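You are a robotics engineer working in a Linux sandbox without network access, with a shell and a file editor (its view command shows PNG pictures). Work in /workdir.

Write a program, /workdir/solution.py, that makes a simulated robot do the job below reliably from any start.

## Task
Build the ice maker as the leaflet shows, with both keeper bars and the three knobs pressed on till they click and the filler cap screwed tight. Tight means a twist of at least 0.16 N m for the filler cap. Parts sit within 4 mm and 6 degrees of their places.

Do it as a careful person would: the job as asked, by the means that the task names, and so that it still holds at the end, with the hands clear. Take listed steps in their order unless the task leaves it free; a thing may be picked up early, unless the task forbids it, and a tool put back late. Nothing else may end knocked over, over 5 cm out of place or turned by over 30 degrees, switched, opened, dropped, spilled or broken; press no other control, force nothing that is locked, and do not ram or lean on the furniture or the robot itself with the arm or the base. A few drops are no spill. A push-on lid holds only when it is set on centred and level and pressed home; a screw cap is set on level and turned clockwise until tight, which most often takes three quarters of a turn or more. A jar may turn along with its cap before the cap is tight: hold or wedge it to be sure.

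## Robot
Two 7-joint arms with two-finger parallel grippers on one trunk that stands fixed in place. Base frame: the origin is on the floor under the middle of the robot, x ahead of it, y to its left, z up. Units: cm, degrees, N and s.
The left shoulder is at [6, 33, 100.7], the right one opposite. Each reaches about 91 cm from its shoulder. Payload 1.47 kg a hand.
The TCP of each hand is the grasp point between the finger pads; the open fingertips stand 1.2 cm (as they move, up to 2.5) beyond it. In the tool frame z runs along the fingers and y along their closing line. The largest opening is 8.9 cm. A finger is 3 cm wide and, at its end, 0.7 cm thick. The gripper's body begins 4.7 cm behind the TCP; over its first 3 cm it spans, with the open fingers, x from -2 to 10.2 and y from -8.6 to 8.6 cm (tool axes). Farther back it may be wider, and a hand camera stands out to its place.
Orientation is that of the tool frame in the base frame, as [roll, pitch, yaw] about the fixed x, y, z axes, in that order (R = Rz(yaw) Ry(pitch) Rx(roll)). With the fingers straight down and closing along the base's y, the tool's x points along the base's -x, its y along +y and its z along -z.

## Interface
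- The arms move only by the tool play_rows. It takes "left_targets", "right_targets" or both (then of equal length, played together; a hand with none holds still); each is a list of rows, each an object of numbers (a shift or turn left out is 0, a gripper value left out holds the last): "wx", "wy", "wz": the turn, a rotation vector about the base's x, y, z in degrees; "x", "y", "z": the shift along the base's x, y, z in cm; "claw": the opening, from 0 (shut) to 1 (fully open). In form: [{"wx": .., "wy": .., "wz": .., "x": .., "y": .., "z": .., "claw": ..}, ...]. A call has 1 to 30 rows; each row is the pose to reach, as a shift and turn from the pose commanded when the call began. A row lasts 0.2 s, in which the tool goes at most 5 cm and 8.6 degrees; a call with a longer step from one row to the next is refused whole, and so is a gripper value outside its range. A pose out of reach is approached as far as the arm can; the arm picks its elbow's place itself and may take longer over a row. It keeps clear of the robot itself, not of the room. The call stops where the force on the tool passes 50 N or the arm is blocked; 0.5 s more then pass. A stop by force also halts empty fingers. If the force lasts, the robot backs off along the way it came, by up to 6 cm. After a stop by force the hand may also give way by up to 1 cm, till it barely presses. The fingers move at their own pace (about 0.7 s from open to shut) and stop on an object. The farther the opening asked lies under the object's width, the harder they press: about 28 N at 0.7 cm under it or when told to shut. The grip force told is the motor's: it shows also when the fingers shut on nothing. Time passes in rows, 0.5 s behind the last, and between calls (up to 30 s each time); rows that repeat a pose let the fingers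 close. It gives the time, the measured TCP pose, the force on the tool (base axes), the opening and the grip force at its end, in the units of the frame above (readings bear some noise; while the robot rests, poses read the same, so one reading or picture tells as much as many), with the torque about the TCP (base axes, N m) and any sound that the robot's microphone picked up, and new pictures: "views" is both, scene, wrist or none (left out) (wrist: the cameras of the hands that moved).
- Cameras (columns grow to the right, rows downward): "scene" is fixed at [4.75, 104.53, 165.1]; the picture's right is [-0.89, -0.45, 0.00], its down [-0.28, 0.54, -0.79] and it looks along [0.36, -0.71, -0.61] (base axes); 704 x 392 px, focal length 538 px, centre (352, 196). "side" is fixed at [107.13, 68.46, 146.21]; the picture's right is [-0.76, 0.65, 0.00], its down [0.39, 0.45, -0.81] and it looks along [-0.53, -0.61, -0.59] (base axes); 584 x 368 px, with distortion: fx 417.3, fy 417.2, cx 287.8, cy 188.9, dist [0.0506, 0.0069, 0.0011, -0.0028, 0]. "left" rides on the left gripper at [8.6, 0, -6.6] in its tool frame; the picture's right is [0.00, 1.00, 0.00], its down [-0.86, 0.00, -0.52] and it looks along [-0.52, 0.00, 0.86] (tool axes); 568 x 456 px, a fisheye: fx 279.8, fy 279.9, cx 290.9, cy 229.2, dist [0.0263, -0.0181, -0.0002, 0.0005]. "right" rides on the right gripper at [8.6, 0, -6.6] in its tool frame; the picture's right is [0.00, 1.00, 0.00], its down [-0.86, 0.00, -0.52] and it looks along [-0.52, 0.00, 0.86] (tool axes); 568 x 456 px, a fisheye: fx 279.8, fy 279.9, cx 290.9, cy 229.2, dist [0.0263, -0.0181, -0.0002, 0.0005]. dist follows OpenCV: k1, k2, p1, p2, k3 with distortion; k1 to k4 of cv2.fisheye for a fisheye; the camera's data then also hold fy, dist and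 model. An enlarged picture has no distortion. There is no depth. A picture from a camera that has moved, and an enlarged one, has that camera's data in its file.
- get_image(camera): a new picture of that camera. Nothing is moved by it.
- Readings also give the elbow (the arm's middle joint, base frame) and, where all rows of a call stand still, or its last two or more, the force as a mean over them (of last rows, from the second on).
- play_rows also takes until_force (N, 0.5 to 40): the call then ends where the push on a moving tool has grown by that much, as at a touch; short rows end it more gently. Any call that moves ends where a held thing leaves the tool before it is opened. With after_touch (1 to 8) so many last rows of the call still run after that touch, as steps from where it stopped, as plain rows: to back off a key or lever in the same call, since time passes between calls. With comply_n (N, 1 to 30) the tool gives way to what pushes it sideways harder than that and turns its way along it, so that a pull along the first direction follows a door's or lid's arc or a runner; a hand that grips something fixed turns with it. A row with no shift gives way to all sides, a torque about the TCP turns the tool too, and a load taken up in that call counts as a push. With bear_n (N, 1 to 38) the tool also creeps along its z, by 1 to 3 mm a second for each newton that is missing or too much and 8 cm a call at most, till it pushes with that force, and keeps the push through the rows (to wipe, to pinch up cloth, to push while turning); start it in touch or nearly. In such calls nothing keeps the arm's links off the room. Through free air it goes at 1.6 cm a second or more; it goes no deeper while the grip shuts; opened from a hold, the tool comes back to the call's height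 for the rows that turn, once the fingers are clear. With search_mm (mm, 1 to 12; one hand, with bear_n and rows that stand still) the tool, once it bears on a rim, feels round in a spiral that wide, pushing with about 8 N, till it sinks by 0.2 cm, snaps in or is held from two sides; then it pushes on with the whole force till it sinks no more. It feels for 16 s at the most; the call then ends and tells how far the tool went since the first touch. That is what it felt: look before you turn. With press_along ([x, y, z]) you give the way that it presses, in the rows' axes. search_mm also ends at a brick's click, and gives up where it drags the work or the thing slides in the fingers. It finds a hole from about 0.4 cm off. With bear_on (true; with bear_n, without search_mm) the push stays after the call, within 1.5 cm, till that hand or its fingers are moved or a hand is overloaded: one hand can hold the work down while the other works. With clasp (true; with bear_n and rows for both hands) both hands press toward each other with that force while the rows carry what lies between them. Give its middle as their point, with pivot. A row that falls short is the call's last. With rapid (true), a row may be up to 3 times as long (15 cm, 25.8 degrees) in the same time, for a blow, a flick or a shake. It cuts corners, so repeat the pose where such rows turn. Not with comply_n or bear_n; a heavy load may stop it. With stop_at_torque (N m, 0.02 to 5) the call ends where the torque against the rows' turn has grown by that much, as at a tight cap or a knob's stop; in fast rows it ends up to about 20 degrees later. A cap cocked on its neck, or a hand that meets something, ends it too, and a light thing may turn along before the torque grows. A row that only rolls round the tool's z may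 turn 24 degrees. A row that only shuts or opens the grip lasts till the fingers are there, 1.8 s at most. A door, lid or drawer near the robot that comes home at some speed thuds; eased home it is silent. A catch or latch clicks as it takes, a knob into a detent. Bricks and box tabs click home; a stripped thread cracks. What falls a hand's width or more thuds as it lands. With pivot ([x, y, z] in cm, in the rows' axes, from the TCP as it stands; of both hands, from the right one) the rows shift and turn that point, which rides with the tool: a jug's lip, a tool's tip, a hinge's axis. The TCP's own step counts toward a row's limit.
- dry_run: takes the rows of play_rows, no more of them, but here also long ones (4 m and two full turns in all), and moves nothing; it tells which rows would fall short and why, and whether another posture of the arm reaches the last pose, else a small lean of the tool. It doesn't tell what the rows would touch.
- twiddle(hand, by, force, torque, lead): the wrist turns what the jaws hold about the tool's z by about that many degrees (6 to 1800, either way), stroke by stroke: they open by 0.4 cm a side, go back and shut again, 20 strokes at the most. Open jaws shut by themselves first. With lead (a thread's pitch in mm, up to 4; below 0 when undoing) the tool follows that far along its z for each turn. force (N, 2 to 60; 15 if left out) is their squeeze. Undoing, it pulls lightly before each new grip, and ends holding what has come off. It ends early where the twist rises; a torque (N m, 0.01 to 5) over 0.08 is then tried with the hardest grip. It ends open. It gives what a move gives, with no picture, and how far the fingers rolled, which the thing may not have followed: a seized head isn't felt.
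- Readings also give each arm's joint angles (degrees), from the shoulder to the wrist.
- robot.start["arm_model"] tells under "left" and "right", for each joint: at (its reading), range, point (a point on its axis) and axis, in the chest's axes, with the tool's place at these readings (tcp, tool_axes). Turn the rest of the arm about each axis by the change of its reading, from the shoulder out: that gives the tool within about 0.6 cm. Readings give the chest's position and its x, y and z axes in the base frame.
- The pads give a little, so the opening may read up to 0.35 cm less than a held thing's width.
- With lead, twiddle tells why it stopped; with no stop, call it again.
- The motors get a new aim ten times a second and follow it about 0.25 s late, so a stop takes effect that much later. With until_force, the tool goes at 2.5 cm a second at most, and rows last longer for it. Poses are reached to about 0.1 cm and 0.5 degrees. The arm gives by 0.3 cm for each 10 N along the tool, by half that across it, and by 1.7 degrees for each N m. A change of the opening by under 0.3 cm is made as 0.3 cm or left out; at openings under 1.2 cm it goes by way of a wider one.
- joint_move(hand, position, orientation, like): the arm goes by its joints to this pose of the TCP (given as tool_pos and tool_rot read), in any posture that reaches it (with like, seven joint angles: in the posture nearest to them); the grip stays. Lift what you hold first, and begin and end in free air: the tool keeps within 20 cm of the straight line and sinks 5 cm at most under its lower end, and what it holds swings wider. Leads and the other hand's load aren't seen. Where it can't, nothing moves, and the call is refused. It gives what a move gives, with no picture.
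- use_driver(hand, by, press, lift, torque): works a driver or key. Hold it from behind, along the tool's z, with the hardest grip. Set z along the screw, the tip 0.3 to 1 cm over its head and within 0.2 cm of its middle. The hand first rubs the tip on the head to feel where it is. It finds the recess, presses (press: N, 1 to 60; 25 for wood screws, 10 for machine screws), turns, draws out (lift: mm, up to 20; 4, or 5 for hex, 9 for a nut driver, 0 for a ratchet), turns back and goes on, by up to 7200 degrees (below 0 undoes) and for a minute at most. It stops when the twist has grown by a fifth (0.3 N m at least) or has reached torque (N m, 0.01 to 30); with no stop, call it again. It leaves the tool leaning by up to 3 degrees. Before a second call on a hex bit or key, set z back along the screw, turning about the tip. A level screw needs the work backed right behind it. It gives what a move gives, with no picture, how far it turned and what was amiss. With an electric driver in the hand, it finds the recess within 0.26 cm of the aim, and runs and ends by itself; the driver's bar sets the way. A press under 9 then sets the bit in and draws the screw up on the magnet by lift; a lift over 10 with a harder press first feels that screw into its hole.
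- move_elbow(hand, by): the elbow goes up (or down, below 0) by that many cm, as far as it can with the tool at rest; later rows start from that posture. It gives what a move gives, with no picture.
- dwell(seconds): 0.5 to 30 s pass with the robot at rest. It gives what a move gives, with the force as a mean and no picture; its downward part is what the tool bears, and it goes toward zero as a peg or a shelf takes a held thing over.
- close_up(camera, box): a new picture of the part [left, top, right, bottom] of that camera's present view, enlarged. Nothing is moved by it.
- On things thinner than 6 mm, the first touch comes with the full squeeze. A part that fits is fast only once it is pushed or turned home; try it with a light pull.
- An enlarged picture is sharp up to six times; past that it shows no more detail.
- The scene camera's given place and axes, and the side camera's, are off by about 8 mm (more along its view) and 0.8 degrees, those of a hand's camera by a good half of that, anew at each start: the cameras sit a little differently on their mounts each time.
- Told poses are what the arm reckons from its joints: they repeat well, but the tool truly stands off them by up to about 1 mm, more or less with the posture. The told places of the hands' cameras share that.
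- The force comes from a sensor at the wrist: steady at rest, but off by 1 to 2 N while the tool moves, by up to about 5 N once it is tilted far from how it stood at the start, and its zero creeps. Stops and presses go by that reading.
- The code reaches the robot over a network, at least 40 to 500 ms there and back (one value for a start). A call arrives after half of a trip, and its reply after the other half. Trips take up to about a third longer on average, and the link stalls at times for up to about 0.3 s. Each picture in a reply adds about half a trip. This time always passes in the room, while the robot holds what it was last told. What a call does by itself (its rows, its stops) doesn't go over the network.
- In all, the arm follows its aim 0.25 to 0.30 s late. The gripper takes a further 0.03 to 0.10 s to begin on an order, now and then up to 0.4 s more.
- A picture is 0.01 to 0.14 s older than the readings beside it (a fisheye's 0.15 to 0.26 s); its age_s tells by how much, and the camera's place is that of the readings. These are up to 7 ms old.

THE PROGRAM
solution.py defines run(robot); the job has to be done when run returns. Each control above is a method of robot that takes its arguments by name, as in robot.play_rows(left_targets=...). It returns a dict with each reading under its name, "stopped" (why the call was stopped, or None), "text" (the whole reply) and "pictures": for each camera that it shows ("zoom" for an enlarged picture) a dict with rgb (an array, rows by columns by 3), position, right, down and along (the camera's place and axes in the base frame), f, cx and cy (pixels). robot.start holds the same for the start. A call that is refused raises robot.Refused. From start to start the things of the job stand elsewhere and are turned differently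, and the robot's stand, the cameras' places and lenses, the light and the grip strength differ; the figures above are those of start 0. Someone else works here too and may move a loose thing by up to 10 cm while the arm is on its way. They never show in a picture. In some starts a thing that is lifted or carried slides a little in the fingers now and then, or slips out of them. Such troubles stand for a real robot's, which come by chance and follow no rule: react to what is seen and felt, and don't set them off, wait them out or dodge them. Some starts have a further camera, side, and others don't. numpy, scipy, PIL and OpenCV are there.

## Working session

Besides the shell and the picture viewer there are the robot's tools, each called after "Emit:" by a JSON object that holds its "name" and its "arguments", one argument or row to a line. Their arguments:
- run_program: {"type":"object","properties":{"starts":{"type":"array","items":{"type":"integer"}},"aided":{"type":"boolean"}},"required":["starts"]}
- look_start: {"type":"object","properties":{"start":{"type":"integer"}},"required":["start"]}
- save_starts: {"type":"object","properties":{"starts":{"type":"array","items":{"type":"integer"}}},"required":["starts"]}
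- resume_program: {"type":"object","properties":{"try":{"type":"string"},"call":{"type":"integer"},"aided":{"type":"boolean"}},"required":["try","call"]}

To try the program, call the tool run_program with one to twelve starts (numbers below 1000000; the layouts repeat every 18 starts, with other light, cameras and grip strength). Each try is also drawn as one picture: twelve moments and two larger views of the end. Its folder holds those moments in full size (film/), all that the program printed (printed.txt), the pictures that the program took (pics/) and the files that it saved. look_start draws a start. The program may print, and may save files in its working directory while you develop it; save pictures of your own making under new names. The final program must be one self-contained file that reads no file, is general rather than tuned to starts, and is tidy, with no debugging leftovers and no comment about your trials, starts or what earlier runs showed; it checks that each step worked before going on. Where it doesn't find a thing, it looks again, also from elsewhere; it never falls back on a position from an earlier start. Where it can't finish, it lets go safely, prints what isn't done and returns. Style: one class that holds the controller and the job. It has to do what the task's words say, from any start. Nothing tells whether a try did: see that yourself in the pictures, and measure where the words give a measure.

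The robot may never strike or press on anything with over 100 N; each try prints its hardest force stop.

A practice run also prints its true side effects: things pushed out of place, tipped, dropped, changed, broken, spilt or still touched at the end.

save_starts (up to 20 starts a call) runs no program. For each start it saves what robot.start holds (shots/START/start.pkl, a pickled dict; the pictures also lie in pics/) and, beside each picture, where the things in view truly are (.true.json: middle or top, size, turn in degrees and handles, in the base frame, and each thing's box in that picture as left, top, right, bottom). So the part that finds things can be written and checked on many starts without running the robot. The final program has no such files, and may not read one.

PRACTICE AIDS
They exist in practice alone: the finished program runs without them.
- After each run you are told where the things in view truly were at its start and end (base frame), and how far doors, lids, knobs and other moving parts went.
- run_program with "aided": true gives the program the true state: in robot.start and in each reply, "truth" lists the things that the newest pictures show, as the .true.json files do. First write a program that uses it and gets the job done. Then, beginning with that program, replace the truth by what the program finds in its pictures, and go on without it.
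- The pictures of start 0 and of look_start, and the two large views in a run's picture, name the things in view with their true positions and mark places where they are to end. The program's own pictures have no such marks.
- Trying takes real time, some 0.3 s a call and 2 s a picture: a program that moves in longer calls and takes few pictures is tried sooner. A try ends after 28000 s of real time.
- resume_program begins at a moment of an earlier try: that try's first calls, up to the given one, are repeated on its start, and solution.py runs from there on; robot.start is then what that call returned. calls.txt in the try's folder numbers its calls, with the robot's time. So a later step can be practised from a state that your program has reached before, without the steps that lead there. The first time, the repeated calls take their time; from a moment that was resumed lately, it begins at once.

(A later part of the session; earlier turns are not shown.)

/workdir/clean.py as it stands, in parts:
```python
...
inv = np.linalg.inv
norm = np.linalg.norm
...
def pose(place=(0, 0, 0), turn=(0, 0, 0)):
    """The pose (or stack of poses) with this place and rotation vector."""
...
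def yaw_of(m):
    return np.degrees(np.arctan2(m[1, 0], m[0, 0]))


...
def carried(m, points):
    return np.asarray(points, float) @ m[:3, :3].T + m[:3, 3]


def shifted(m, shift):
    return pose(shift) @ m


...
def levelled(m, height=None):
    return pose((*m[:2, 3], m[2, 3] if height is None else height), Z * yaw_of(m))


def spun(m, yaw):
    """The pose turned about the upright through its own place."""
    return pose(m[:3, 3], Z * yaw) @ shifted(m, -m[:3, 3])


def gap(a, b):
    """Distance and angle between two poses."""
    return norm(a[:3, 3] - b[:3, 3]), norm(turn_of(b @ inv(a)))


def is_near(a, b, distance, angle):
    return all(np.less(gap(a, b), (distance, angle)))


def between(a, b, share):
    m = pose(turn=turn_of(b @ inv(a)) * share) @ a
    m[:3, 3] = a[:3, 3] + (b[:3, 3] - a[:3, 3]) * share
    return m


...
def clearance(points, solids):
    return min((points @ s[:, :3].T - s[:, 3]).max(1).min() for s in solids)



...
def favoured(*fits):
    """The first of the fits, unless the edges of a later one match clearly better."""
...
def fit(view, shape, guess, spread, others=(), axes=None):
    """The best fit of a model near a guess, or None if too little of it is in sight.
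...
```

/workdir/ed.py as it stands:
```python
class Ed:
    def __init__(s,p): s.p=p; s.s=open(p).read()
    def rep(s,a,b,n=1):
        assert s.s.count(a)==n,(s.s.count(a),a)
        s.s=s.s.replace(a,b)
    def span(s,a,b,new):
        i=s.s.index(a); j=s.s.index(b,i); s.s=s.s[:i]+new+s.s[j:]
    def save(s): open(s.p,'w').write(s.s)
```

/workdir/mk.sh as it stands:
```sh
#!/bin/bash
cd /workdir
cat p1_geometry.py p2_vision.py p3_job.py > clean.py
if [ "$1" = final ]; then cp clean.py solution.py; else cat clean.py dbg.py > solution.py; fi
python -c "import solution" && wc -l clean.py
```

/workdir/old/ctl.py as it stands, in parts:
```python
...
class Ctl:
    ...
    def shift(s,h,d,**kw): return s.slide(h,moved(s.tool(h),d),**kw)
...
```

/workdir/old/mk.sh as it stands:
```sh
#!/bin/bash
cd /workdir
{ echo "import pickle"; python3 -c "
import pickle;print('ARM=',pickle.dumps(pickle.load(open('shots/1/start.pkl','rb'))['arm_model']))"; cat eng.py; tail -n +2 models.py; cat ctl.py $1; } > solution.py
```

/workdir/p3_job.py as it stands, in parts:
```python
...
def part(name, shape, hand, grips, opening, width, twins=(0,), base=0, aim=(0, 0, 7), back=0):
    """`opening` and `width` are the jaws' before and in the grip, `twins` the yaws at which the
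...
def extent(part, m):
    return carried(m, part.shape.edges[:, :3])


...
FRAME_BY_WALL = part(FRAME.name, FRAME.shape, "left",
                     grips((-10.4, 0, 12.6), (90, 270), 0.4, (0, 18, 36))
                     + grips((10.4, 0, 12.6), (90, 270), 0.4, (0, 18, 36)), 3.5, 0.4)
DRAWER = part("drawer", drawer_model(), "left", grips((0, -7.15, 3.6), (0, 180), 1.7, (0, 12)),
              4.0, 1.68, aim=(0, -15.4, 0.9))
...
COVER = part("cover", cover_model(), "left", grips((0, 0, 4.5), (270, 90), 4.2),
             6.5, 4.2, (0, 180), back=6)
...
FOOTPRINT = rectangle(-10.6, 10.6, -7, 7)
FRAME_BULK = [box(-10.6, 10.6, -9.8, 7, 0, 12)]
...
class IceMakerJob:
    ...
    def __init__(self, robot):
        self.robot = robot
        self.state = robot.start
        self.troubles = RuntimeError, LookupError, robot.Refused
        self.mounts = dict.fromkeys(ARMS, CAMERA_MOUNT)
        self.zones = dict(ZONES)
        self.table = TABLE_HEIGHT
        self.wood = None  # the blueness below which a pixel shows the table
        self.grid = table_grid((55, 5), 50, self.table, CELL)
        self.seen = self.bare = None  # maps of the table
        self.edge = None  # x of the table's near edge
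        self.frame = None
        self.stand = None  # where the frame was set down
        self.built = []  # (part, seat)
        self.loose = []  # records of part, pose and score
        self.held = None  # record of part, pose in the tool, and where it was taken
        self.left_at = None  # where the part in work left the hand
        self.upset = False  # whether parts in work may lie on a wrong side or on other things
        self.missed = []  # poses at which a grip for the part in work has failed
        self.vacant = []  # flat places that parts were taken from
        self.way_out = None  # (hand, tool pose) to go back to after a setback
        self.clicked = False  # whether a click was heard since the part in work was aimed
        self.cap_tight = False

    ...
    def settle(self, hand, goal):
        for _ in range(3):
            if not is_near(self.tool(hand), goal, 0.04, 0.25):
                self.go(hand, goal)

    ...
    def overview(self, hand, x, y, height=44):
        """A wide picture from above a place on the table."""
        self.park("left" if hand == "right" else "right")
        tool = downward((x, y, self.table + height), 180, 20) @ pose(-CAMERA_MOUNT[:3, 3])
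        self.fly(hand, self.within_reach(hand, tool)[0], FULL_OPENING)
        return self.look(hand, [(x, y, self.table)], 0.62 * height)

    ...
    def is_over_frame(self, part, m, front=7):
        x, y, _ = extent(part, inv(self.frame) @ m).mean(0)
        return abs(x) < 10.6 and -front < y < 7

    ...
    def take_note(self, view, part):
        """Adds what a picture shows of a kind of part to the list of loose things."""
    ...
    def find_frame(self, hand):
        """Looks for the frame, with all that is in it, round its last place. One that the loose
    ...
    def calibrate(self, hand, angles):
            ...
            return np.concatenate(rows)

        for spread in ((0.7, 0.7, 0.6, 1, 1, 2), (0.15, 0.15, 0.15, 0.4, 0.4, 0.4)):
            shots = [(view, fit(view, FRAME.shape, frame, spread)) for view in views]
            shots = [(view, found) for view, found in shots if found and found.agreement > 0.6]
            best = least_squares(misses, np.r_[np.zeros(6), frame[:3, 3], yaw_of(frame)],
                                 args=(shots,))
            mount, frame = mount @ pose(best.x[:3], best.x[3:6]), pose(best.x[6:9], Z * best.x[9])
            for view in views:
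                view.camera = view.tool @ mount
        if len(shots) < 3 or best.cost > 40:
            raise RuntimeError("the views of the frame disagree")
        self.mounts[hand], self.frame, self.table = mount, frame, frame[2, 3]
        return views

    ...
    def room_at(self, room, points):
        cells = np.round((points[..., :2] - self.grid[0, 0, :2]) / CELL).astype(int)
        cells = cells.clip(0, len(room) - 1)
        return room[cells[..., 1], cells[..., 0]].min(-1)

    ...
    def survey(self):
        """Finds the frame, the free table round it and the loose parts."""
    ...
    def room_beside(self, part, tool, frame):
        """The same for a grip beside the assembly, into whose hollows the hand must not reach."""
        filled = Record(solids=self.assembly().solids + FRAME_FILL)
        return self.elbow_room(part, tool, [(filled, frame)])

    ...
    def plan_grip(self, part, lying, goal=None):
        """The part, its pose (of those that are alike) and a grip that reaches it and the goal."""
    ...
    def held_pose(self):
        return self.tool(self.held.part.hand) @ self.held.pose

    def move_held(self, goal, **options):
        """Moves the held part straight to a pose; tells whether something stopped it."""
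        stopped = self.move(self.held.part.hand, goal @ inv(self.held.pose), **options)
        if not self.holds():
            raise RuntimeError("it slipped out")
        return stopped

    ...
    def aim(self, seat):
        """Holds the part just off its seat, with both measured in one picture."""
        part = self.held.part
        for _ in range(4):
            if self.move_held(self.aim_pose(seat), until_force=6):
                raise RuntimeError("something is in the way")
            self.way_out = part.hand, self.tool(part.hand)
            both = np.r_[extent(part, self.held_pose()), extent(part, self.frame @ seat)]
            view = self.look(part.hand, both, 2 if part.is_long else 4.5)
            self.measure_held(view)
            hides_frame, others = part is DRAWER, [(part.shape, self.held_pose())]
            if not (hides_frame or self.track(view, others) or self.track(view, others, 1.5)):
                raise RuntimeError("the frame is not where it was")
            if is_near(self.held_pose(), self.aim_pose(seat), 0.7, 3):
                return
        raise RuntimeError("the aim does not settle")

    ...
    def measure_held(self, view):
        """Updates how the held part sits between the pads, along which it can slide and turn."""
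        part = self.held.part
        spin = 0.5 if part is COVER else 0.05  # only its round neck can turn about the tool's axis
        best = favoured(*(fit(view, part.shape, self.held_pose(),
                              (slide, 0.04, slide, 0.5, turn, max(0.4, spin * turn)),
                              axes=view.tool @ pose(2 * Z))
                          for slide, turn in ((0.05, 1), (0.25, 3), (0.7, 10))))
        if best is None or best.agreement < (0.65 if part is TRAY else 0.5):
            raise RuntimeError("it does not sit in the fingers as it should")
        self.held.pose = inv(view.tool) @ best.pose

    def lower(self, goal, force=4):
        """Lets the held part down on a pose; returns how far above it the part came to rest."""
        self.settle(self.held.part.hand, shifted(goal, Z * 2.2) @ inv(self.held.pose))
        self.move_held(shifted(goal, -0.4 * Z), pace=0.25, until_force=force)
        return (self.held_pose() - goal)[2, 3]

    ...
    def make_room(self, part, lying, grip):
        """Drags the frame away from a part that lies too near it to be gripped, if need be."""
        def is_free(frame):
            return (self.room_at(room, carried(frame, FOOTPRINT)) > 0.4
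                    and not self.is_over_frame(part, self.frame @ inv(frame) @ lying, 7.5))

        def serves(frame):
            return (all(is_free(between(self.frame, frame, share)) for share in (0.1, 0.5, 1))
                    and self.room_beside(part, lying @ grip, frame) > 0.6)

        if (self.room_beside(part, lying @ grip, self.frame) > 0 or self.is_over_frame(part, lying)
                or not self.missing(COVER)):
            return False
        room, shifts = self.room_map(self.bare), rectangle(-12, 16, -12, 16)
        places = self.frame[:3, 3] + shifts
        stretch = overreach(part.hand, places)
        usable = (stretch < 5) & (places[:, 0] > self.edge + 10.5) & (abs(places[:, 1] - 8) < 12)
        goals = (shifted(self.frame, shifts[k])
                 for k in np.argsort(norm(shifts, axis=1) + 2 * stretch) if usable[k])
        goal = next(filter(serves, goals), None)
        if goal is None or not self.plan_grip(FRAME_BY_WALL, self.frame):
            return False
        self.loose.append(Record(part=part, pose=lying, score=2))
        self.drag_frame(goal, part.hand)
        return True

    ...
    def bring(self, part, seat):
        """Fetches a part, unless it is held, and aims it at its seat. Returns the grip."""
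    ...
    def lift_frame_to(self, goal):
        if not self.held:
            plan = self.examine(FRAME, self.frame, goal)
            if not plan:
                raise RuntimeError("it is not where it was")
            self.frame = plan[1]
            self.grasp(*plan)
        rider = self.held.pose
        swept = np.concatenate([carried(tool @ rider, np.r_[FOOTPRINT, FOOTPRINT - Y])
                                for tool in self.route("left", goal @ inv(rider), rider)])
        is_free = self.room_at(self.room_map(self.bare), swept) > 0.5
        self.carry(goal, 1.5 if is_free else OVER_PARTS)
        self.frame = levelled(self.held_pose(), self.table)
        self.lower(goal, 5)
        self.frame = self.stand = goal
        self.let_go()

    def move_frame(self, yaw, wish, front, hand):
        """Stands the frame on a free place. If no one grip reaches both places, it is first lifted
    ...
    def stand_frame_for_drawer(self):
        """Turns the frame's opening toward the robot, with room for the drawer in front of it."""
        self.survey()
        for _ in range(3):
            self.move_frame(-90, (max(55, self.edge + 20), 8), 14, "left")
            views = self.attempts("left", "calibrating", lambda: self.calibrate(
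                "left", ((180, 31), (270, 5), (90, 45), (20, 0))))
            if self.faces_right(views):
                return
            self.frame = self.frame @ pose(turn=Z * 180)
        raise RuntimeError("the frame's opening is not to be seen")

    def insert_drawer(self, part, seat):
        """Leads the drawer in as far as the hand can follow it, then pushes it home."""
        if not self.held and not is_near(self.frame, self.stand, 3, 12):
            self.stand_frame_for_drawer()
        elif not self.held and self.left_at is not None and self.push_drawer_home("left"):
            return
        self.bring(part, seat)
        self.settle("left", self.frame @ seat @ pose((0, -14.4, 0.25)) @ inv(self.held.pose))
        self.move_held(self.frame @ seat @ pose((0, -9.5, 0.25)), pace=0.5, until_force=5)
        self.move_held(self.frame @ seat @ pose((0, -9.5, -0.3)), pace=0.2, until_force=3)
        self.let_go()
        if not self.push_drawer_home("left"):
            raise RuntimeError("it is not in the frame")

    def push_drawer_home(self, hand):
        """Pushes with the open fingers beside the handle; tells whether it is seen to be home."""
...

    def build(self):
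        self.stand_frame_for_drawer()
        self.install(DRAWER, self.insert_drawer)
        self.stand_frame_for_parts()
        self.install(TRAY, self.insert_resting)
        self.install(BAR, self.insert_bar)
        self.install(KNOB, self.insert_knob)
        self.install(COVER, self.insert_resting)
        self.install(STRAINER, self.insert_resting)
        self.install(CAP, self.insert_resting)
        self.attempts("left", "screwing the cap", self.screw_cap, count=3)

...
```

```bash
cd /workdir && cat > e5.py <<'EOF'
from ed import Ed
e=Ed('p3_job.py')
e.rep('''        part = self.held.part
        spin = 0.5 if part is COVER else 0.05  # only its round neck can turn about the tool's axis
        best = favoured(*(fit(view, part.shape, self.held_pose(),
                              (slide, 0.04, slide, 0.5, turn, max(0.4, spin * turn)),
''','''        part, last = self.held.part, self.held_pose()
        spin = 0.5 if part is COVER else 0.05  # only its round neck can turn about the tool's axis
        best = favoured(*(fit(view, part.shape, last,
                              (slide, 0.04, slide, 0.5, turn, max(0.4, spin * turn)),
''')
e.rep('''        self.held.pose = inv(view.tool) @ best.pose
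''','''        now, shift = best.pose, (best.pose - last)[:3, 3]
        if part is DRAWER and abs(shift[2]) < 0.3 and gap(last, now)[1] < 2:
            # The two edges of its clear rim look alike, so a small change of height is not trusted.
            now = spun(shifted(last, shift * (1, 1, 0)), yaw_of(now) - yaw_of(last))
        self.held.pose = inv(view.tool) @ now
''')
e.rep('''        self.lower(goal, 5)
''','''        self.lower(levelled(goal, min(self.table, self.held.source[2, 3])), 5)
''')
e.rep('''        self.survey()
        for _ in range(3):
''','''        for _ in range(3):
''')
e.rep('''        self.loose = []
        for view in views:
''','''        for view in views:
''')
e.rep('''    def build(self):
''','''    def build(self):
        self.survey()
''')
e.span('''        if not self.held and not is_near(self.frame, self.stand, 3, 12):''','''        self.move_held(self.frame @ seat @ pose((0, -9.5, -0.3))''',
'''        if not self.held and self.left_at is not None and self.push_drawer_home("left"):
            return
        if not self.held and not is_near(self.frame, self.stand @ pose(3 * Y), 4.5, 12):
            self.take_note(self.overview("left", *carried(self.stand, -10 * Y)[:2]), part)
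            self.move_frame(-90, self.stand[:2, 3], 14, "left")
            self.find_frame("left")
        self.bring(part, seat)
        self.settle("left", self.frame @ seat @ pose((0, -14.4, 0.3)) @ inv(self.held.pose))
        self.move_held(self.frame @ seat @ pose((0, -9.5, 0.3)), pace=0.5, until_force=5)
''')
e.save()
EOF
python e5.py && ./mk.sh && awk 'length>100' p3_job.py; grep -n "def insert_drawer" -A18 p3_job.py; grep -v '^   c' runs/030_start131/log.txt | grep -v '^    fit' | awk '/bring knob/{f=1} f' | cut -c1-220 | head -90
```

```text
1952 clean.py
1113:    def insert_drawer(self, part, seat):
1114-        """Leads the drawer in as far as the hand can follow it, then pushes it home."""
1115-        if not self.held and self.left_at is not None and self.push_drawer_home("left"):
1116-            return
1117-        if not self.held and not is_near(self.frame, self.stand @ pose(3 * Y), 4.5, 12):
1118-            self.take_note(self.overview("left", *carried(self.stand, -10 * Y)[:2]), part)
1119-            self.move_frame(-90, self.stand[:2, 3], 14, "left")
1120-            self.find_frame("left")
1121-        self.bring(part, seat)
1122-        self.settle("left", self.frame @ seat @ pose((0, -14.4, 0.3)) @ inv(self.held.pose))
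1123-        self.move_held(self.frame @ seat @ pose((0, -9.5, 0.3)), pace=0.5, until_force=5)
1124-        self.move_held(self.frame @ seat @ pose((0, -9.5, -0.3)), pace=0.2, until_force=3)
1125-        self.let_go()
1126-        if not self.push_drawer_home("left"):
1127-            raise RuntimeError("it is not in the frame")
1128-
1129-    def push_drawer_home(self, hand):
1130-        """Pushes with the open fingers beside the handle; tells whether it is seen to be home."""
1131-        def pusher(depth):
> bring knob [6.6, -8.7, 8.3, 0]
> examine knob [41.2, -6.2, 76.2, -90] [53.3, -2.1, 82.3, 0]
> aim [6.6, -8.7, 8.3, 0]
  HELD [0.48, -0.01, 2.46] [113.2, 113.8, 25.0]
  PRESS True
> bring knob [0.0, -8.7, 8.3, 0]
> examine knob [41.3, -11.8, 76.2, -90] [47.2, -2.1, 82.3, 1]
> aim [0.0, -8.7, 8.3, 0]
  HELD [0.4, -0.02, 1.52] [127.4, 126.8, 0.8]
  PRESS True
> bring knob [-6.6, -8.7, 8.3, 0]
> examine knob [41.3, -17.4, 76.2, -91] [41.0, -2.2, 82.3, 2]
> aim [-6.6, -8.7, 8.3, 0]
  HELD [0.41, -0.01, 1.52] [-126.8, -126.9, 0.4]
knob: stopped in row 2 (right hand): the held thing left the tool; the commanded pose is now the measured one
> recover 
> find_frame 
> bring knob [-6.6, -8.7, 8.3, 0]
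  spot#45 [('knob', [41.0, 0.3, 75.4], 3, 1.17)]
> examine knob [41.0, 0.3, 75.4, 3] [40.9, -2.2, 82.3, 2]
  HEMMED knob [-6.4, -9.8, 1.4] heading -104 lean 35
  spot#46 [('knob', [41.0, 0.3, 75.4], 2, 1.29)]
  HEMMED knob [-6.5, -9.8, 1.4] heading -105 lean 35
> tip_over
knob: stopped in row 12 (right hand): the held thing left the tool; the commanded pose is now the measured one
> recover 
> find_frame 
> bring knob [-6.6, -8.7, 8.3, 0]
  spot#48 [('knob', [53.2, 2.2, 75.4], 108, 1.23), ('knob', [42.1, -26.5, 77.7], 44, 0.8)]
> examine knob [53.2, 2.2, 75.4, 108] [41.0, -2.2, 82.3, 2]
  spot#49 []
  spot#50 [('knob', [53.2, 2.2, 75.4], 107, 1.15)]
knob: the fingers met something
> recover 
> find_frame 
> bring knob [-6.6, -8.7, 8.3, 0]
  spot#52 [('knob', [53.2, 2.1, 75.4], 107, 1.21), ('knob', [41.6, -26.5, 78.7], -109, 0.8)]
> examine knob [53.2, 2.1, 75.4, 107] [41.0, -2.2, 82.3, 2]
  spot#53 []
  spot#54 [('knobUp', [52.9, 2.2, 74.7], 0, 0.82)]
  spot#55 []
> examine knob [41.6, -26.5, 78.7, -109] [41.0, -2.2, 82.3, 2]
  spot#56 []
  spot#57 []
  spot#58 []
  spot#59 [('knobDown', [53.3, 2.1, 75.9], 1, 0.88)]
> examine knob [53.3, 2.1, 75.9, 1] [41.0, -2.2, 82.3, 2]
  spot#60 []
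  spot#61 []
  spot#62 [('knob', [53.3, 2.1, 75.4], 107, 1.12), ('knob', [49.2, 2.1, 79.3], -178, 0.93)]
> examine knob [53.3, 2.1, 75.4, 107] [41.0, -2.2, 82.3, 2]
  spot#63 []
  spot#64 [('knob', [53.2, 2.2, 75.4], 108, 1.16)]
knob: the fingers met something
> recover 
> find_frame 
> bring knob [-6.6, -8.7, 8.3, 0]
  spot#66 [('knob', [53.2, 2.1, 75.4], 107, 1.22)]
> examine knob [53.2, 2.1, 75.4, 107] [41.0, -2.2, 82.3, 2]
  spot#67 []
  spot#68 []
  spot#69 []
> examine knob [49.2, 2.1, 79.3, -178] [41.0, -2.2, 82.3, 2]
  spot#70 [('knob', [48.6, 2.4, 79.2], -89, 0.74)]
  spot#71 [('knob', [53.1, 2.3, 75.4], 107, 1.23)]
  spot#72 []
  spot#73 []
  spot#74 []
  spot#75 [('knobUp', [52.8, 2.1, 77.8], 0, 0.78)]
> examine knob [52.8, 2.1, 77.8, 0] [41.0, -2.2, 82.3, 2]
  spot#76 [('knobUp', [53.8, 1.8, 77.9], 1, 0.85)]
  spot#77 [('knob', [53.2, 2.1, 75.4], 107, 1.24)]
  spot#78 []
  spot#79 []
  spot#80 [('knob', [53.2, 2.2, 75.4], 107, 1.24), ('knob', [48.9, 2.2, 79.3], -178, 1.06)]
> examine knob [53.2, 2.2, 75.4, 107] [41.0, -2.2, 82.3, 2]
  spot#81 []
  spot#82 []
> examine knob [48.9, 2.2, 79.3, -178] [41.0, -2.2, 82.3, 2]
  spot#83 [('knobUp', [48.3, 2.0, 78.9], 0, 0.8)]
> find_frame 
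  MADE ROOM [47.08, 13.28, 74.02] 1.8
  spot#85 [('knob', [53.2, 2.2, 75.4], 107, 1.23), ('knob', [48.7, 5.2, 78.5], -87, 0.86)]
> examine knob [48.3, 2.4, 78.6, -178] [40.9, 0.8, 82.3, 2]
  spot#86 [('knob', [48.5, 5.0, 78.6], 92, 0.78)]
  spot#87 [('knob', [53.0, 2.3, 75.4], -73, 0.92)]
  HEMMED knob [5.6, -11.2, 1.4] heading -90 lean 35
  spot#88 [('knob', [53.2, 2.3, 75.4], 107, 1.32)]
  HEMMED knob [5.7, -11.2, 1.4] heading -89 lean 35
> tip_over
```

```bash
cd /workdir && awk '/HELD \[0.41, -0.01, 1.52\]/{f=1} f' runs/030_start131/log.txt | grep -v '^    fit' | cut -c1-260 | head -42; grep -n "bar" runs/030_start137/log.txt | grep -v fit | head; awk '/> aim \[0.0, (-)?6.3, 9.2/{f=1} /PRESS/{f=0} f' runs/030_start137/log.txt | grep -E 'HELD|LOWER|asm|keeper' | cut -c1-200
```

```text
  HELD [0.41, -0.01, 1.52] [-126.8, -126.9, 0.4]
   c298 play_ l [40.68, 21.91, 83.22] [-180.0, 20.0, 91.8] F[-0.1, 0.5, 0.1] T[-0.07, 0.0, 0.01] w3.97 q[-105, 19, 112, 153, 3, 30, 96] e[42, 128] t539  
   c299 play_ l [40.76, 19.42, 83.22] [-179.9, 19.9, 92.3] F[-0.4, 0.0, 0.2] T[0.02, -0.05, 0.03] w3.97 q[-100, 17, 112, 153, 6, 29, 98] e[40, 129] t541 {'until_force': 3} 
   c300 play_ r [40.85, -1.14, 83.92] [179.5, 0.6, 92.5] F[-0.5, -0.3, 0.2] T[0.04, -0.08, -0.01] w0.00 q[-66, -40, 102, 123, 47, 57, -83] e[-12, 122] t542  ['stopped in row 2 (right hand): the held thing left the tool; the commanded pose is now the measured o
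   c301 play_ l [40.56, 23.43, 83.23] [-179.9, 20.0, 92.3] F[-0.1, 0.1, 0.5] T[0.01, 0.0, 0.01] w3.97 q[-108, 21, 112, 154, 0, 31, 96] e[42, 128] t544  
knob: stopped in row 2 (right hand): the held thing left the tool; the commanded pose is now the measured one
> recover 
   c302 play_ r [40.85, -1.15, 83.92] [179.5, 0.6, 92.5] F[-0.1, -0.4, 0.0] T[0.06, -0.02, -0.01] w1.49 q[-66, -40, 102, 123, 47, 57, -83] e[-12, 122] t545  
   c303 play_ r [41.11, -2.62, 83.85] [179.8, -0.1, 92.0] F[-0.5, -0.3, 0.2] T[0.03, -0.08, -0.02] w1.49 q[-66, -39, 101, 125, 47, 56, -84] e[-13, 122] t546  
> find_frame 
   c304 play_ l [40.56, 23.43, 97.98] [179.9, 19.9, 92.2] F[-0.2, 0.6, 0.8] T[-0.06, -0.01, 0.02] w3.97 q[-124, 36, 135, 141, -7, 59, 111] e[46, 126] t548  
   c305 joint l [42.01, 47.97, 104.02] [179.9, 0.0, -0.1] F[-0.1, -0.4, 0.4] T[0.04, -0.02, 0.01] w3.97 q[14, -20, -31, 122, -10, 75, -12] e[37, 129] t552  
   c306 play_ l [41.95, 48.07, 104.01] [180.0, 0.1, 0.0] F[-0.3, 0.0, 0.1] T[0.0, -0.06, 0.0] w3.97 q[14, -20, -31, 122, -11, 76, -12] e[37, 129] t553  
   c307 play_ r [41.07, -2.61, 97.98] [179.8, -0.1, 92.1] F[-0.6, -0.2, 0.2] T[0.02, -0.09, -0.01] w1.49 q[-54, -34, 80, 114, 35, 74, -78] e[-17, 125] t555  
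   c308 joint r [41.19, 10.36, 98.02] [-180.0, -20.1, 0.1] F[0.0, 0.1, -0.1] T[-0.02, -0.01, -0.02] w1.49 q[-53, -35, 96, 108, 24, 54, 36] e[-15, 124] t558  
   c309 play_ r [41.25, 10.27, 96.9] [179.9, -20.0, 0.1] F[0.1, 0.1, -0.2] T[-0.02, -0.01, -0.01] w8.87 q[-54, -35, 98, 109, 25, 53, 36] e[-15, 124] t559  
> bring knob [-6.6, -8.7, 8.3, 0]
   c311 play_ r [41.25, 10.33, 97.96] [179.9, -20.0, 0.1] F[-0.1, 0.2, 0.2] T[-0.03, -0.01, -0.03] w8.87 q[-53, -35, 96, 108, 24, 54, 36] e[-15, 124] t562  
   c312 joint r [35.0, -0.75, 98.06] [180.0, -20.2, 0.1] F[-0.2, 0.4, -0.1] T[-0.06, -0.02, -0.03] w8.87 q[-20, -43, 65, 134, 31, 54, 26] e[-22, 123] t564  
   c313 play_ r [34.99, -0.72, 96.85] [179.9, -20.0, 0.2] F[-0.1, 0.0, 0.2] T[-0.01, 0.0, -0.01] w8.87 q[-20, -42, 66, 135, 31, 52, 26] e[-22, 123] t565  
  spot#45 [('knob', [41.0, 0.3, 75.4], 3, 1.17)]
> examine knob [41.0, 0.3, 75.4, 3] [40.9, -2.2, 82.3, 2]
  HEMMED knob [-6.4, -9.8, 1.4] heading -104 lean 35
   c315 play_ r [35.02, -0.73, 98.01] [179.9, -20.0, 0.2] F[0.2, 0.2, 0.0] T[-0.03, 0.03, -0.02] w8.87 q[-20, -43, 65, 134, 31, 54, 26] e[-22, 123] t576  
   c316 joint r [40.16, -3.82, 98.02] [179.9, -34.9, 77.8] F[-0.8, -0.6, 0.4] T[0.02, -0.11, -0.07] w8.87 q[-41, -43, 59, 139, 75, 70, -94] e[-17, 123] t579  
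   c317 play_ r [40.06, -3.82, 84.26] [-179.9, -35.0, 77.7] F[-1.0, -0.4, 0.5] T[0.0, -0.12, -0.09] w5.08 q[-56, -36, 87, 144, 94, 55, -112] e[-15, 124] t581  
  spot#46 [('knob', [41.0, 0.3, 75.4], 2, 1.29)]
  HEMMED knob [-6.5, -9.8, 1.4] heading -105 lean 35
   c319 play_ r [40.12, -3.65, 81.26] [180.0, -35.3, 77.5] F[-0.9, -0.4, 0.4] T[0.0, -0.12, -0.08] w5.08 q[-63, -36, 96, 144, 100, 54, -117] e[-14, 123] t586  
   c320 play_ r [40.74, -0.75, 77.27] [180.0, -34.6, 77.5] F[-1.0, -0.6, 0.4] T[0.04, -0.13, -0.09] w5.08 q[-71, -43, 108, 139, 108, 54, -118] e[-11, 120] t589 {'until_force': 5} 
   c321 play_ r [40.73, -0.77, 77.26] [180.0, -34.6, 77.5] F[-0.9, -0.4, 0.7] T[-0.02, -0.11, -0.08] w2.76 q[-71, -43, 108, 139, 108, 54, -118] e[-11, 120] t590  
> tip_over
   c322 play_ r [40.1, -3.52, 81.46] [-180.0, -34.5, 77.5] F[-0.7, -0.4, 0.4] T[-0.01, -0.07, -0.06] w2.76 q[-62, -36, 95, 144, 99, 54, -116] e[-14, 123] t593 {'until_force': 8} 
   c323 play_ r [50.69, -10.43, 83.2] [-179.8, -34.7, 48.4] F[-0.3, -0.3, 0.3] T[0.01, -0.03, -0.02] w0.00 q[-76, -40, 99, 137, 102, 45, -98] e[-12, 122] t596  ['stopped in row 12 (right hand): the held thing left the tool; the commanded pose is now the measur
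knob: stopped in row 12 (right hand): the held thing left the tool; the commanded pose is now the measured one
> recover 
   c324 play_ r [50.69, -10.43, 83.21] [-179.9, -34.7, 48.4] F[-0.2, -0.4, 0.5] T[0.01, 0.0, 0.0] w1.49 q[-76, -40, 99, 137, 102, 45, -98] e[-12, 122] t597  
> find_frame 
   c325 play_ r [50.67, -10.43, 98.0] [-179.9, -34.7, 48.4] F[-0.3, 0.1, 0.4] T[-0.04, -0.03, -0.04] w1.49 q[-56, -40, 68, 134, 76, 55, -76] e[-15, 124] t599  
   c326 joint r [41.27, 10.36, 98.01] [179.8, -19.9, 0.1] F[-0.3, -0.2, 0.1] T[0.01, -0.04, -0.01] w1.49 q[-54, -35, 97, 107, 24, 54, 36] e[-15, 124] t602  
   c327 play_ r [41.27, 10.32, 96.9] [180.0, -20.2, -0.1] F[0.2, -0.2, 0.2] T[0.01, 0.02, 0.0] w8.87 q[-54, -35, 97, 109, 25, 52, 36] e[-15, 124] t603  
> bring knob [-6.6, -8.7, 8.3, 0]
175:  spot#20 [('keeper bar', [60.2, -23.3, 74.8], 92, 1.25), ('keeper bar', [56.0, -23.4, 74.8], 92, 1.02)]
265:> bring keeper bar [0.0, 6.3, 9.2, 0]
266:> examine keeper bar [60.2, -23.3, 74.8, 92] [57.6, 11.3, 86.8, 0]
300:> bring keeper bar [0.0, -6.3, 9.2, 0]
301:> examine keeper bar [56.0, -23.4, 74.8, 92] [57.6, -1.2, 86.8, 0]
322:keeper bar: the holes missed the pegs
325:> bring keeper bar [0.0, -6.3, 9.2, 0]
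338:keeper bar: the holes missed the pegs
350:> bring keeper bar [0.0, -6.3, 9.2, 0]
351:> examine keeper bar [55.9, -23.4, 74.8, 92] [57.8, -1.2, 86.8, 0]
    fit#31 keeper bar at [57.57, 8.7, 86.71] [-0.0, 0.5, -0.0] moved [-0.05, -0.06, -0.04] [0.1, 0.2, -0.1] a0.97 n130 t1.00 k1.0 s1.28
    fit#31 keeper bar at [57.57, 8.7, 86.7] [-0.0, 0.4, -0.0] moved [-0.05, -0.06, -0.05] [0.1, 0.1, -0.1] a0.96 n130 t1.00 k0.97 s1.28
    fit#31 keeper bar at [57.57, 8.7, 86.7] [-0.0, 0.4, -0.0] moved [-0.05, -0.06, -0.05] [0.1, 0.1, -0.1] a0.96 n130 t1.00 k0.97 s1.28
  HELD [-0.02, -0.02, 2.81] [-179.7, -0.0, -0.5]
    fit#31 asm at [57.56, 5.09, 73.97] [-0.0, 0.0, 0.1] moved [-0.01, 0.05, -0.0] [-0.0, 0.0, 0.0] a0.91 n468 t1.00 kNone s1.19
  LOWER rest 0.09 rel [0.06, 6.27, 9.29]
    fit#33 keeper bar at [57.54, 1.3, 86.67] [0.0, 0.6, -0.2] moved [-0.02, -0.04, -0.05] [0.0, 0.4, 0.1] a0.92 n129 t1.00 k0.94 s1.24
    fit#33 keeper bar at [57.54, 1.3, 86.67] [0.0, 0.6, -0.2] moved [-0.02, -0.04, -0.05] [0.0, 0.3, 0.1] a0.95 n129 t1.00 k1.0 s1.28
    fit#33 keeper bar at [57.54, 1.3, 86.67] [0.0, 0.6, -0.2] moved [-0.02, -0.04, -0.05] [0.0, 0.3, 0.1] a0.95 n129 t1.00 k1.0 s1.28
  HELD [0.08, -0.02, 2.84] [-179.7, -0.0, -1.1]
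    fit#33 asm at [57.68, 5.08, 73.93] [-0.0, -0.1, -0.0] moved [0.12, -0.0, -0.04] [-0.0, -0.1, -0.1] a0.93 n600 t1.00 kNone s1.21
  LOWER rest 0.81 rel [-0.01, -6.3, 10.01]
keeper bar: the holes missed the pegs
> bring keeper bar [0.0, -6.3, 9.2, 0]
    fit#34 keeper bar at [57.74, 1.29, 86.73] [0.1, 0.0, -0.1] moved [-0.0, 0.0, -0.01] [0.0, -0.1, -0.0] a0.97 n129 t1.00 k1.0 s1.30
    fit#34 keeper bar at [57.74, 1.29, 86.73] [0.1, 0.0, -0.1] moved [-0.0, 0.0, -0.01] [0.0, -0.1, -0.0] a0.97 n129 t1.00 k1.0 s1.30
    fit#34 keeper bar at [57.74, 1.29, 86.73] [0.1, 0.0, -0.1] moved [-0.0, 0.0, -0.01] [0.0, -0.1, -0.0] a0.98 n129 t1.00 k1.0 s1.31
  HELD [0.08, -0.02, 2.85] [-179.6, -0.0, -1.0]
    fit#34 asm at [57.68, 5.1, 73.95] [-0.0, -0.1, 0.1] moved [0.0, 0.01, -0.02] [-0.0, -0.1, 0.1] a0.93 n602 t1.00 kNone s1.20
  LOWER rest 0.66 rel [0.01, -6.25, 9.86]
keeper bar: the holes missed the pegs
> bring keeper bar [0.0, -6.3, 9.2, 0]
> examine keeper bar [55.9, -23.4, 74.8, 92] [57.8, -1.2, 86.8, 0]
    fit#36 keeper bar at [55.9, -23.4, 74.76] [0.0, -0.0, 91.9] moved [-0.01, 0.01, -0.0] [-0.0, 0.0, 0.1] a1.00 n211 t1.00 k1.0 s1.35
    fit#37 keeper bar at [57.71, 1.3, 86.73] [0.0, 0.9, -0.3] moved [-0.06, 0.05, -0.05] [-0.0, 0.4, -0.1] a0.96 n130 t1.00 k0.94 s1.27
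    fit#37 keeper bar at [57.71, 1.3, 86.72] [-0.0, 0.8, -0.3] moved [-0.06, 0.05, -0.06] [-0.0, 0.4, -0.1] a0.97 n130 t1.00 k1.0 s1.29
    fit#37 keeper bar at [57.71, 1.3, 86.72] [-0.0, 0.8, -0.3] moved [-0.06, 0.05, -0.06] [-0.0, 0.4, -0.1] a0.98 n130 t1.00 k1.0 s1.30
  HELD [0.01, -0.02, 2.8] [-179.9, 0.1, -0.4]
    fit#37 asm at [57.71, 5.1, 73.95] [-0.0, -0.1, 0.1] moved [-0.03, 0.01, -0.02] [-0.0, -0.1, -0.1] a0.93 n595 t1.00 kNone s1.21
  LOWER rest 0.11 rel [0.0, -6.28, 9.31]
```

```bash
cd /workdir && cat > e6.py <<'EOF'
from ed import Ed
e=Ed('p3_job.py')
e.span('''        def is_free(frame):
            return (self.room_at(room''','''        if (self.room_beside(part, lying @ grip, self.frame) > 0''','''        def is_free(frame):
            return (self.room_at(room, carried(frame, FOOTPRINT)) > 0.4
                    and not self.is_over_frame(part, self.frame @ inv(frame) @ lying, 7.5))

        def spacing(frame):
            return clearance(extent(part, inv(frame) @ lying), FRAME_BULK)

''')
e.span('''        goals = (shifted(self.frame, shifts[k])''','''        self.loose.append(Record(part=part, pose=lying, score=2))
        self.drag_frame''','''        goals = [shifted(self.frame, shifts[k])
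                 for k in np.argsort(norm(shifts, axis=1) + 2 * stretch) if usable[k]]
        goals = [m for m in goals if all(is_free(between(self.frame, m, s)) for s in (0.1, 0.5, 1))]
        helpful = next((m for m in goals if spacing(m) > spacing(self.frame) + 2.5), None)
        goal = next((m for m in goals if self.room_beside(part, lying @ grip, m) > 0.6), helpful)
        if goal is None or not self.plan_grip(FRAME_BY_WALL, self.frame):
            return False
''')
e.rep('''        self.bring(part, seat)
        if self.lower(self.frame @ seat) > 0.45:
''','''        """Sets a bar on its pegs, trying round the aim if it rests on them, and presses it home."""
        self.bring(part, seat)
        shifts = 0 * X, 0.15 * X, -0.15 * X, 0.12 * Y, -0.12 * Y
        if all(self.lower(self.frame @ seat @ pose(shift)) > 0.45 for shift in shifts):
''')
e.save()
EOF
python e6.py && ./mk.sh && awk 'length>100' p3_job.py; grep -n "def make_room" -A32 p3_job.py; python mock.py 4 8 | tail
```

```text
1955 clean.py
976:    def make_room(self, part, lying, grip):
977-        """Drags the frame away from a part that lies too near it to be gripped, if need be."""
978-        def is_free(frame):
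979-            return (self.room_at(room, carried(frame, FOOTPRINT)) > 0.4
980-                    and not self.is_over_frame(part, self.frame @ inv(frame) @ lying, 7.5))
981-
982-        def spacing(frame):
983-            return clearance(extent(part, inv(frame) @ lying), FRAME_BULK)
984-
985-        if (self.room_beside(part, lying @ grip, self.frame) > 0 or self.is_over_frame(part, lying)
986-                or not self.missing(COVER)):
987-            return False
988-        room, shifts = self.room_map(self.bare), rectangle(-12, 16, -12, 16)
989-        places = self.frame[:3, 3] + shifts
990-        stretch = overreach(part.hand, places)
991-        usable = (stretch < 5) & (places[:, 0] > self.edge + 10.5) & (abs(places[:, 1] - 8) < 12)
992-        goals = [shifted(self.frame, shifts[k])
993-                 for k in np.argsort(norm(shifts, axis=1) + 2 * stretch) if usable[k]]
994-        goals = [m for m in goals if all(is_free(between(self.frame, m, s)) for s in (0.1, 0.5, 1))]
995-        helpful = next((m for m in goals if spacing(m) > spacing(self.frame) + 2.5), None)
996-        goal = next((m for m in goals if self.room_beside(part, lying @ grip, m) > 0.6), helpful)
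997-        if goal is None or not self.plan_grip(FRAME_BY_WALL, self.frame):
998-            return False
999-        self.loose.append(Record(part=part, pose=lying, score=2))
1000-        self.drag_frame(goal, part.hand)
1001-        return True
1002-
1003-    def recover(self, hand):
1004-        """Backs off after a setback. A part still held is put back if it has had one before."""
1005-        self.upset = True
1006-        if not self.holds():
1007-            if self.held:
1008-                self.left_at, self.held = self.held_pose(), None
4 edge 44 F(62,11,-44) ok  9s
5 edge 41 F(69,12,-96) ok ['carry frame: frame hits cover'] 10s
6 edge 37 F(62,7,65) ok  10s
7 edge 38 F(59,7,134) ok  11s
```

```bash
cd /workdir && sed -n 80,175p mock.py; python mock.py 5 6 -v 2>&1 | head -20
```

```text
                        if o.built: o.pose=new@inv(th.pose)@o.pose
                    th.pose=new
                else:
                    seat=min(SEATS[th.part.name],key=lambda m:gap(f@m,th.pose)[0])
                    if gap(f@seat,th.pose)[0]<(11 if th.part is DRAWER else 1.5):
                        th.built=True;th.pose=f@(pose((0,-9.5,.2)) if th.part is DRAWER else seat)
                    else: th.pose=levelled(th.pose,74.8+th.part.base)
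            if not s.hold[h]: s.o[h]=w
        elif not s.hold[h]:
            if s.ctx=='cap': s.o[h]=4.92;return
            s.o[h]=0
            if s.ctx=='grasp':
                th=min((o for o in s.w.things if o.part.name==s.want.name),key=lambda o:gap(o.pose,t)[0]);s.hold[h]=th,inv(t)@th.pose;s.want is th.part or s.note('HEMMED %s %s yaw %.0f'%(th.part.name,(inv(s.w.things[0].pose)@th.pose)[:3,3].round(1),yaw_of(th.pose)));s.o[h]=th.part.width
    def play_rows(s,left_targets=None,right_targets=None,**kw):
        s.n+=1
        for h,rows in (('left',left_targets),('right',right_targets)):
            if not rows: continue
            t0=s.T(h);last=t0
            gs=[shifted(pose(t0[:3,3],[r.get(k,0) for k in('wx','wy','wz')])@shifted(t0,-t0[:3,3]),[r.get(k,0) for k in 'xyz']) for r in rows]
            for g in gs:
                d,a=gap(last,g);roll=a>1 and abs(unit(turn_of(g@inv(last)))@g[:3,2])>.99;last=g
                if d>5 or a>(24 if roll else 8.6): s.note('refused');raise s.Refused('long step')
            for r,g in zip(rows,gs):
                if 'claw' in r: s.claw(h,r['claw']*8.9)
                if not is_near(s.T(h),g,.005,.02):
                    s.ik(h,g);s.follow(h);s.collide(h)
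                if s.ctx=='cap' and 'bear_n' in kw:
                    s.turned+=4
                    if s.turned>320 and 'stop_at_torque' in kw: return s.reply('tight')
                if not is_near(s.T(h),g,.5,2): s.note('short %s q%s at %s'%(h,s.q[h].round().astype(int).tolist(),g[:3,3].round(1)));break
            if VERB: print('  ',s.ctx,h,s.T(h)[:3,3].round(1),round(heading_of(s.T(h))),s.q[h].round(),file=sys.stderr)
        if s.ctx=='push' and 'until_force' in kw: s.w.things[1].pose=s.w.things[0].pose@pose(.5*Z)
        return s.reply(text='heard: click' if s.ctx=='press' else '')
    def joint_move(s,hand,position,orientation,like):
        s.q[hand]=vec(*like);return s.reply()
class Job(IceMakerJob):
    def overview(s,*a,**k): return IceMakerJob.overview(s,*a,**k)
    def look(s,hand,points,margin): return Record(tool=s.tool(hand))
    def truth(s,part): return [Record(part=part,pose=t.pose@(pose(turn=Z*180) if part is FRAME and s.flip else pose()),score=1.2,key=None) for t in s.robot.w.things if t.part is part and not t.built]
    def spot(s,view,part,regions,count): return s.truth(part)
    def measure(s,view,part,guess): return min(s.truth(part),key=lambda t:gap(t.pose,guess)[0],default=None)
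    def in_view(s,view): return 0,0
    def faces_right(s,views):
        if s.flip and len(views)==4: s.flip=False;return False
        return True
    def chart(s,view):
        w=s.robot.w;g=s.grid;s.seen[:]=True;b=g[...,0]>w.edge
        for x,y,hx,hy in w.boards: b&=~((abs(g[...,0]-x)<hx)&(abs(g[...,1]-y)<hy))
        s.bare[:]=b&~s.covered(w.things[1].pose,10,7)
    def calibrate(s,hand,angles): return [s.view_frame(hand,*a) for a in angles]
    def track(s,*a,**k): return True
    def find_frame(s,hand): pass
    def measure_held(s,view): pass
    def check_seat(s,*a): pass
def ctx(name,label):
    f=getattr(IceMakerJob,name)
    def g(s,*a,**k):
        old=s.robot.ctx;s.robot.ctx=label(s,*a) if callable(label) else label
        if name=='grasp': s.robot.want=a[0]
        try: return f(s,*a,**k)
        finally: s.robot.ctx=old
    setattr(Job,name,g)
for n,l in dict(grasp='grasp',press_home='press',push_drawer_home='push',screw_cap='cap',let_go='letgo',carry=lambda s,*a:'carry '+s.held.part.name,hover=lambda s,p,*a:'hover '+p.name,insert_knob='knob',insert_drawer='drawer',park='park',overview='overview',view_frame='viewframe').items(): ctx(n,l)
def run1(seed):
    w=layout(seed);r=Robot(w);j=Job(r);j.flip=w.rng.random()<.15
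    clean.blueness=lambda im:np.zeros(1);Record.__class__
    def fit(view,shape,guess,*a,**k):
        return Record(pose=w.things[1].pose if shape is DRAWER.shape else guess,agreement=1,tint=1,score=1)
    clean.fit=fit;look=Job.look;Job.look=lambda s,h,*a:Record(tool=s.tool(h),image=None)
    o=io.StringIO();t=time.time()
    with contextlib.redirect_stdout(o): j.run()
    out=o.getvalue().strip().split('\n');f=layout(seed).things[0].pose
    print(seed,'edge %.0f F(%.0f,%.0f,%.0f)'%(w.edge,*f[:2,3],yaw_of(f)),'ok' if len(out)==1 and 'built' in out[0] else sorted(set(out),key=out.index),r.notes or '','%.0fs'%(time.time()-t),flush=True)
if __name__=='__main__':
    for seed in range(int(sys.argv[1]),int(sys.argv[2])): run1(seed)
   park right [ 42. -30. 104.] -180 [-77. -54.  54. 124.  41.  94. -35.]
   overview left [ 46.2   8.  108.9] 180 [ 81. -18. -38. 116. -27.  65.  52.]
   overview left [ 51.7  -2.2 108.9] -180 [-13.  14.  63.  93. -29.  69.  56.]
   overview left [ 57.7  34.  108.9] 180 [ 58. -15. -53. 112. -15.  57.  10.]
   hover frame left [63.3 15.4 89.7] 84 [ -6.  32.  29.  90. -17.  63. -68.]
   grasp left [63.  12.4 87.7] 84 [ -3.  34.  29.  89. -18.  61. -65.]
   grasp left [63.  12.4 82.7] 84 [ -2.  38.  27.  92. -20.  55. -63.]
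   grasp left [63.  12.4 82.7] 84 [ -2.  38.  27.  92. -20.  55. -63.]
   NOTE carry frame: frame hits cover
   carry frame left [55.2  9.  84.2] 90 [ -1.  26.  30. 108. -17.  50. -53.]
    left [55.2  9.  84.9] 90 [ -1.  26.  30. 108. -16.  51. -53.]
    left [55.2  9.  82.3] 90 [ -0.  28.  29. 109. -18.  48. -52.]
   letgo left [55.2  9.  82.3] 90 [ -0.  28.  29. 109. -18.  48. -52.]
   letgo left [55.2  9.  87.3] 90 [ -2.  23.  31. 106. -15.  54. -54.]
   viewframe left [55.2  9.  98. ] 90 [ -3.  17.  34.  97. -10.  70. -57.]
   viewframe left [57.6  9.  95.9] 180 [-43.  16.  75. 121. -53.  37.  66.]
   viewframe left [57.6  9.  98. ] 180 [-48.  14.  80. 120. -48.  38.  62.]
   viewframe left [61.5 12.4 96. ] -90 [ -1.  29.  30.  83. -19.  75. 122.]
   viewframe left [61.5 12.4 98. ] -90 [ -0.  28.  30.  80. -19.  78. 122.]
   viewframe left [61.5 16.7 94.5] 90 [ -31.   26.   39.  103.   35.   58. -105.]
```

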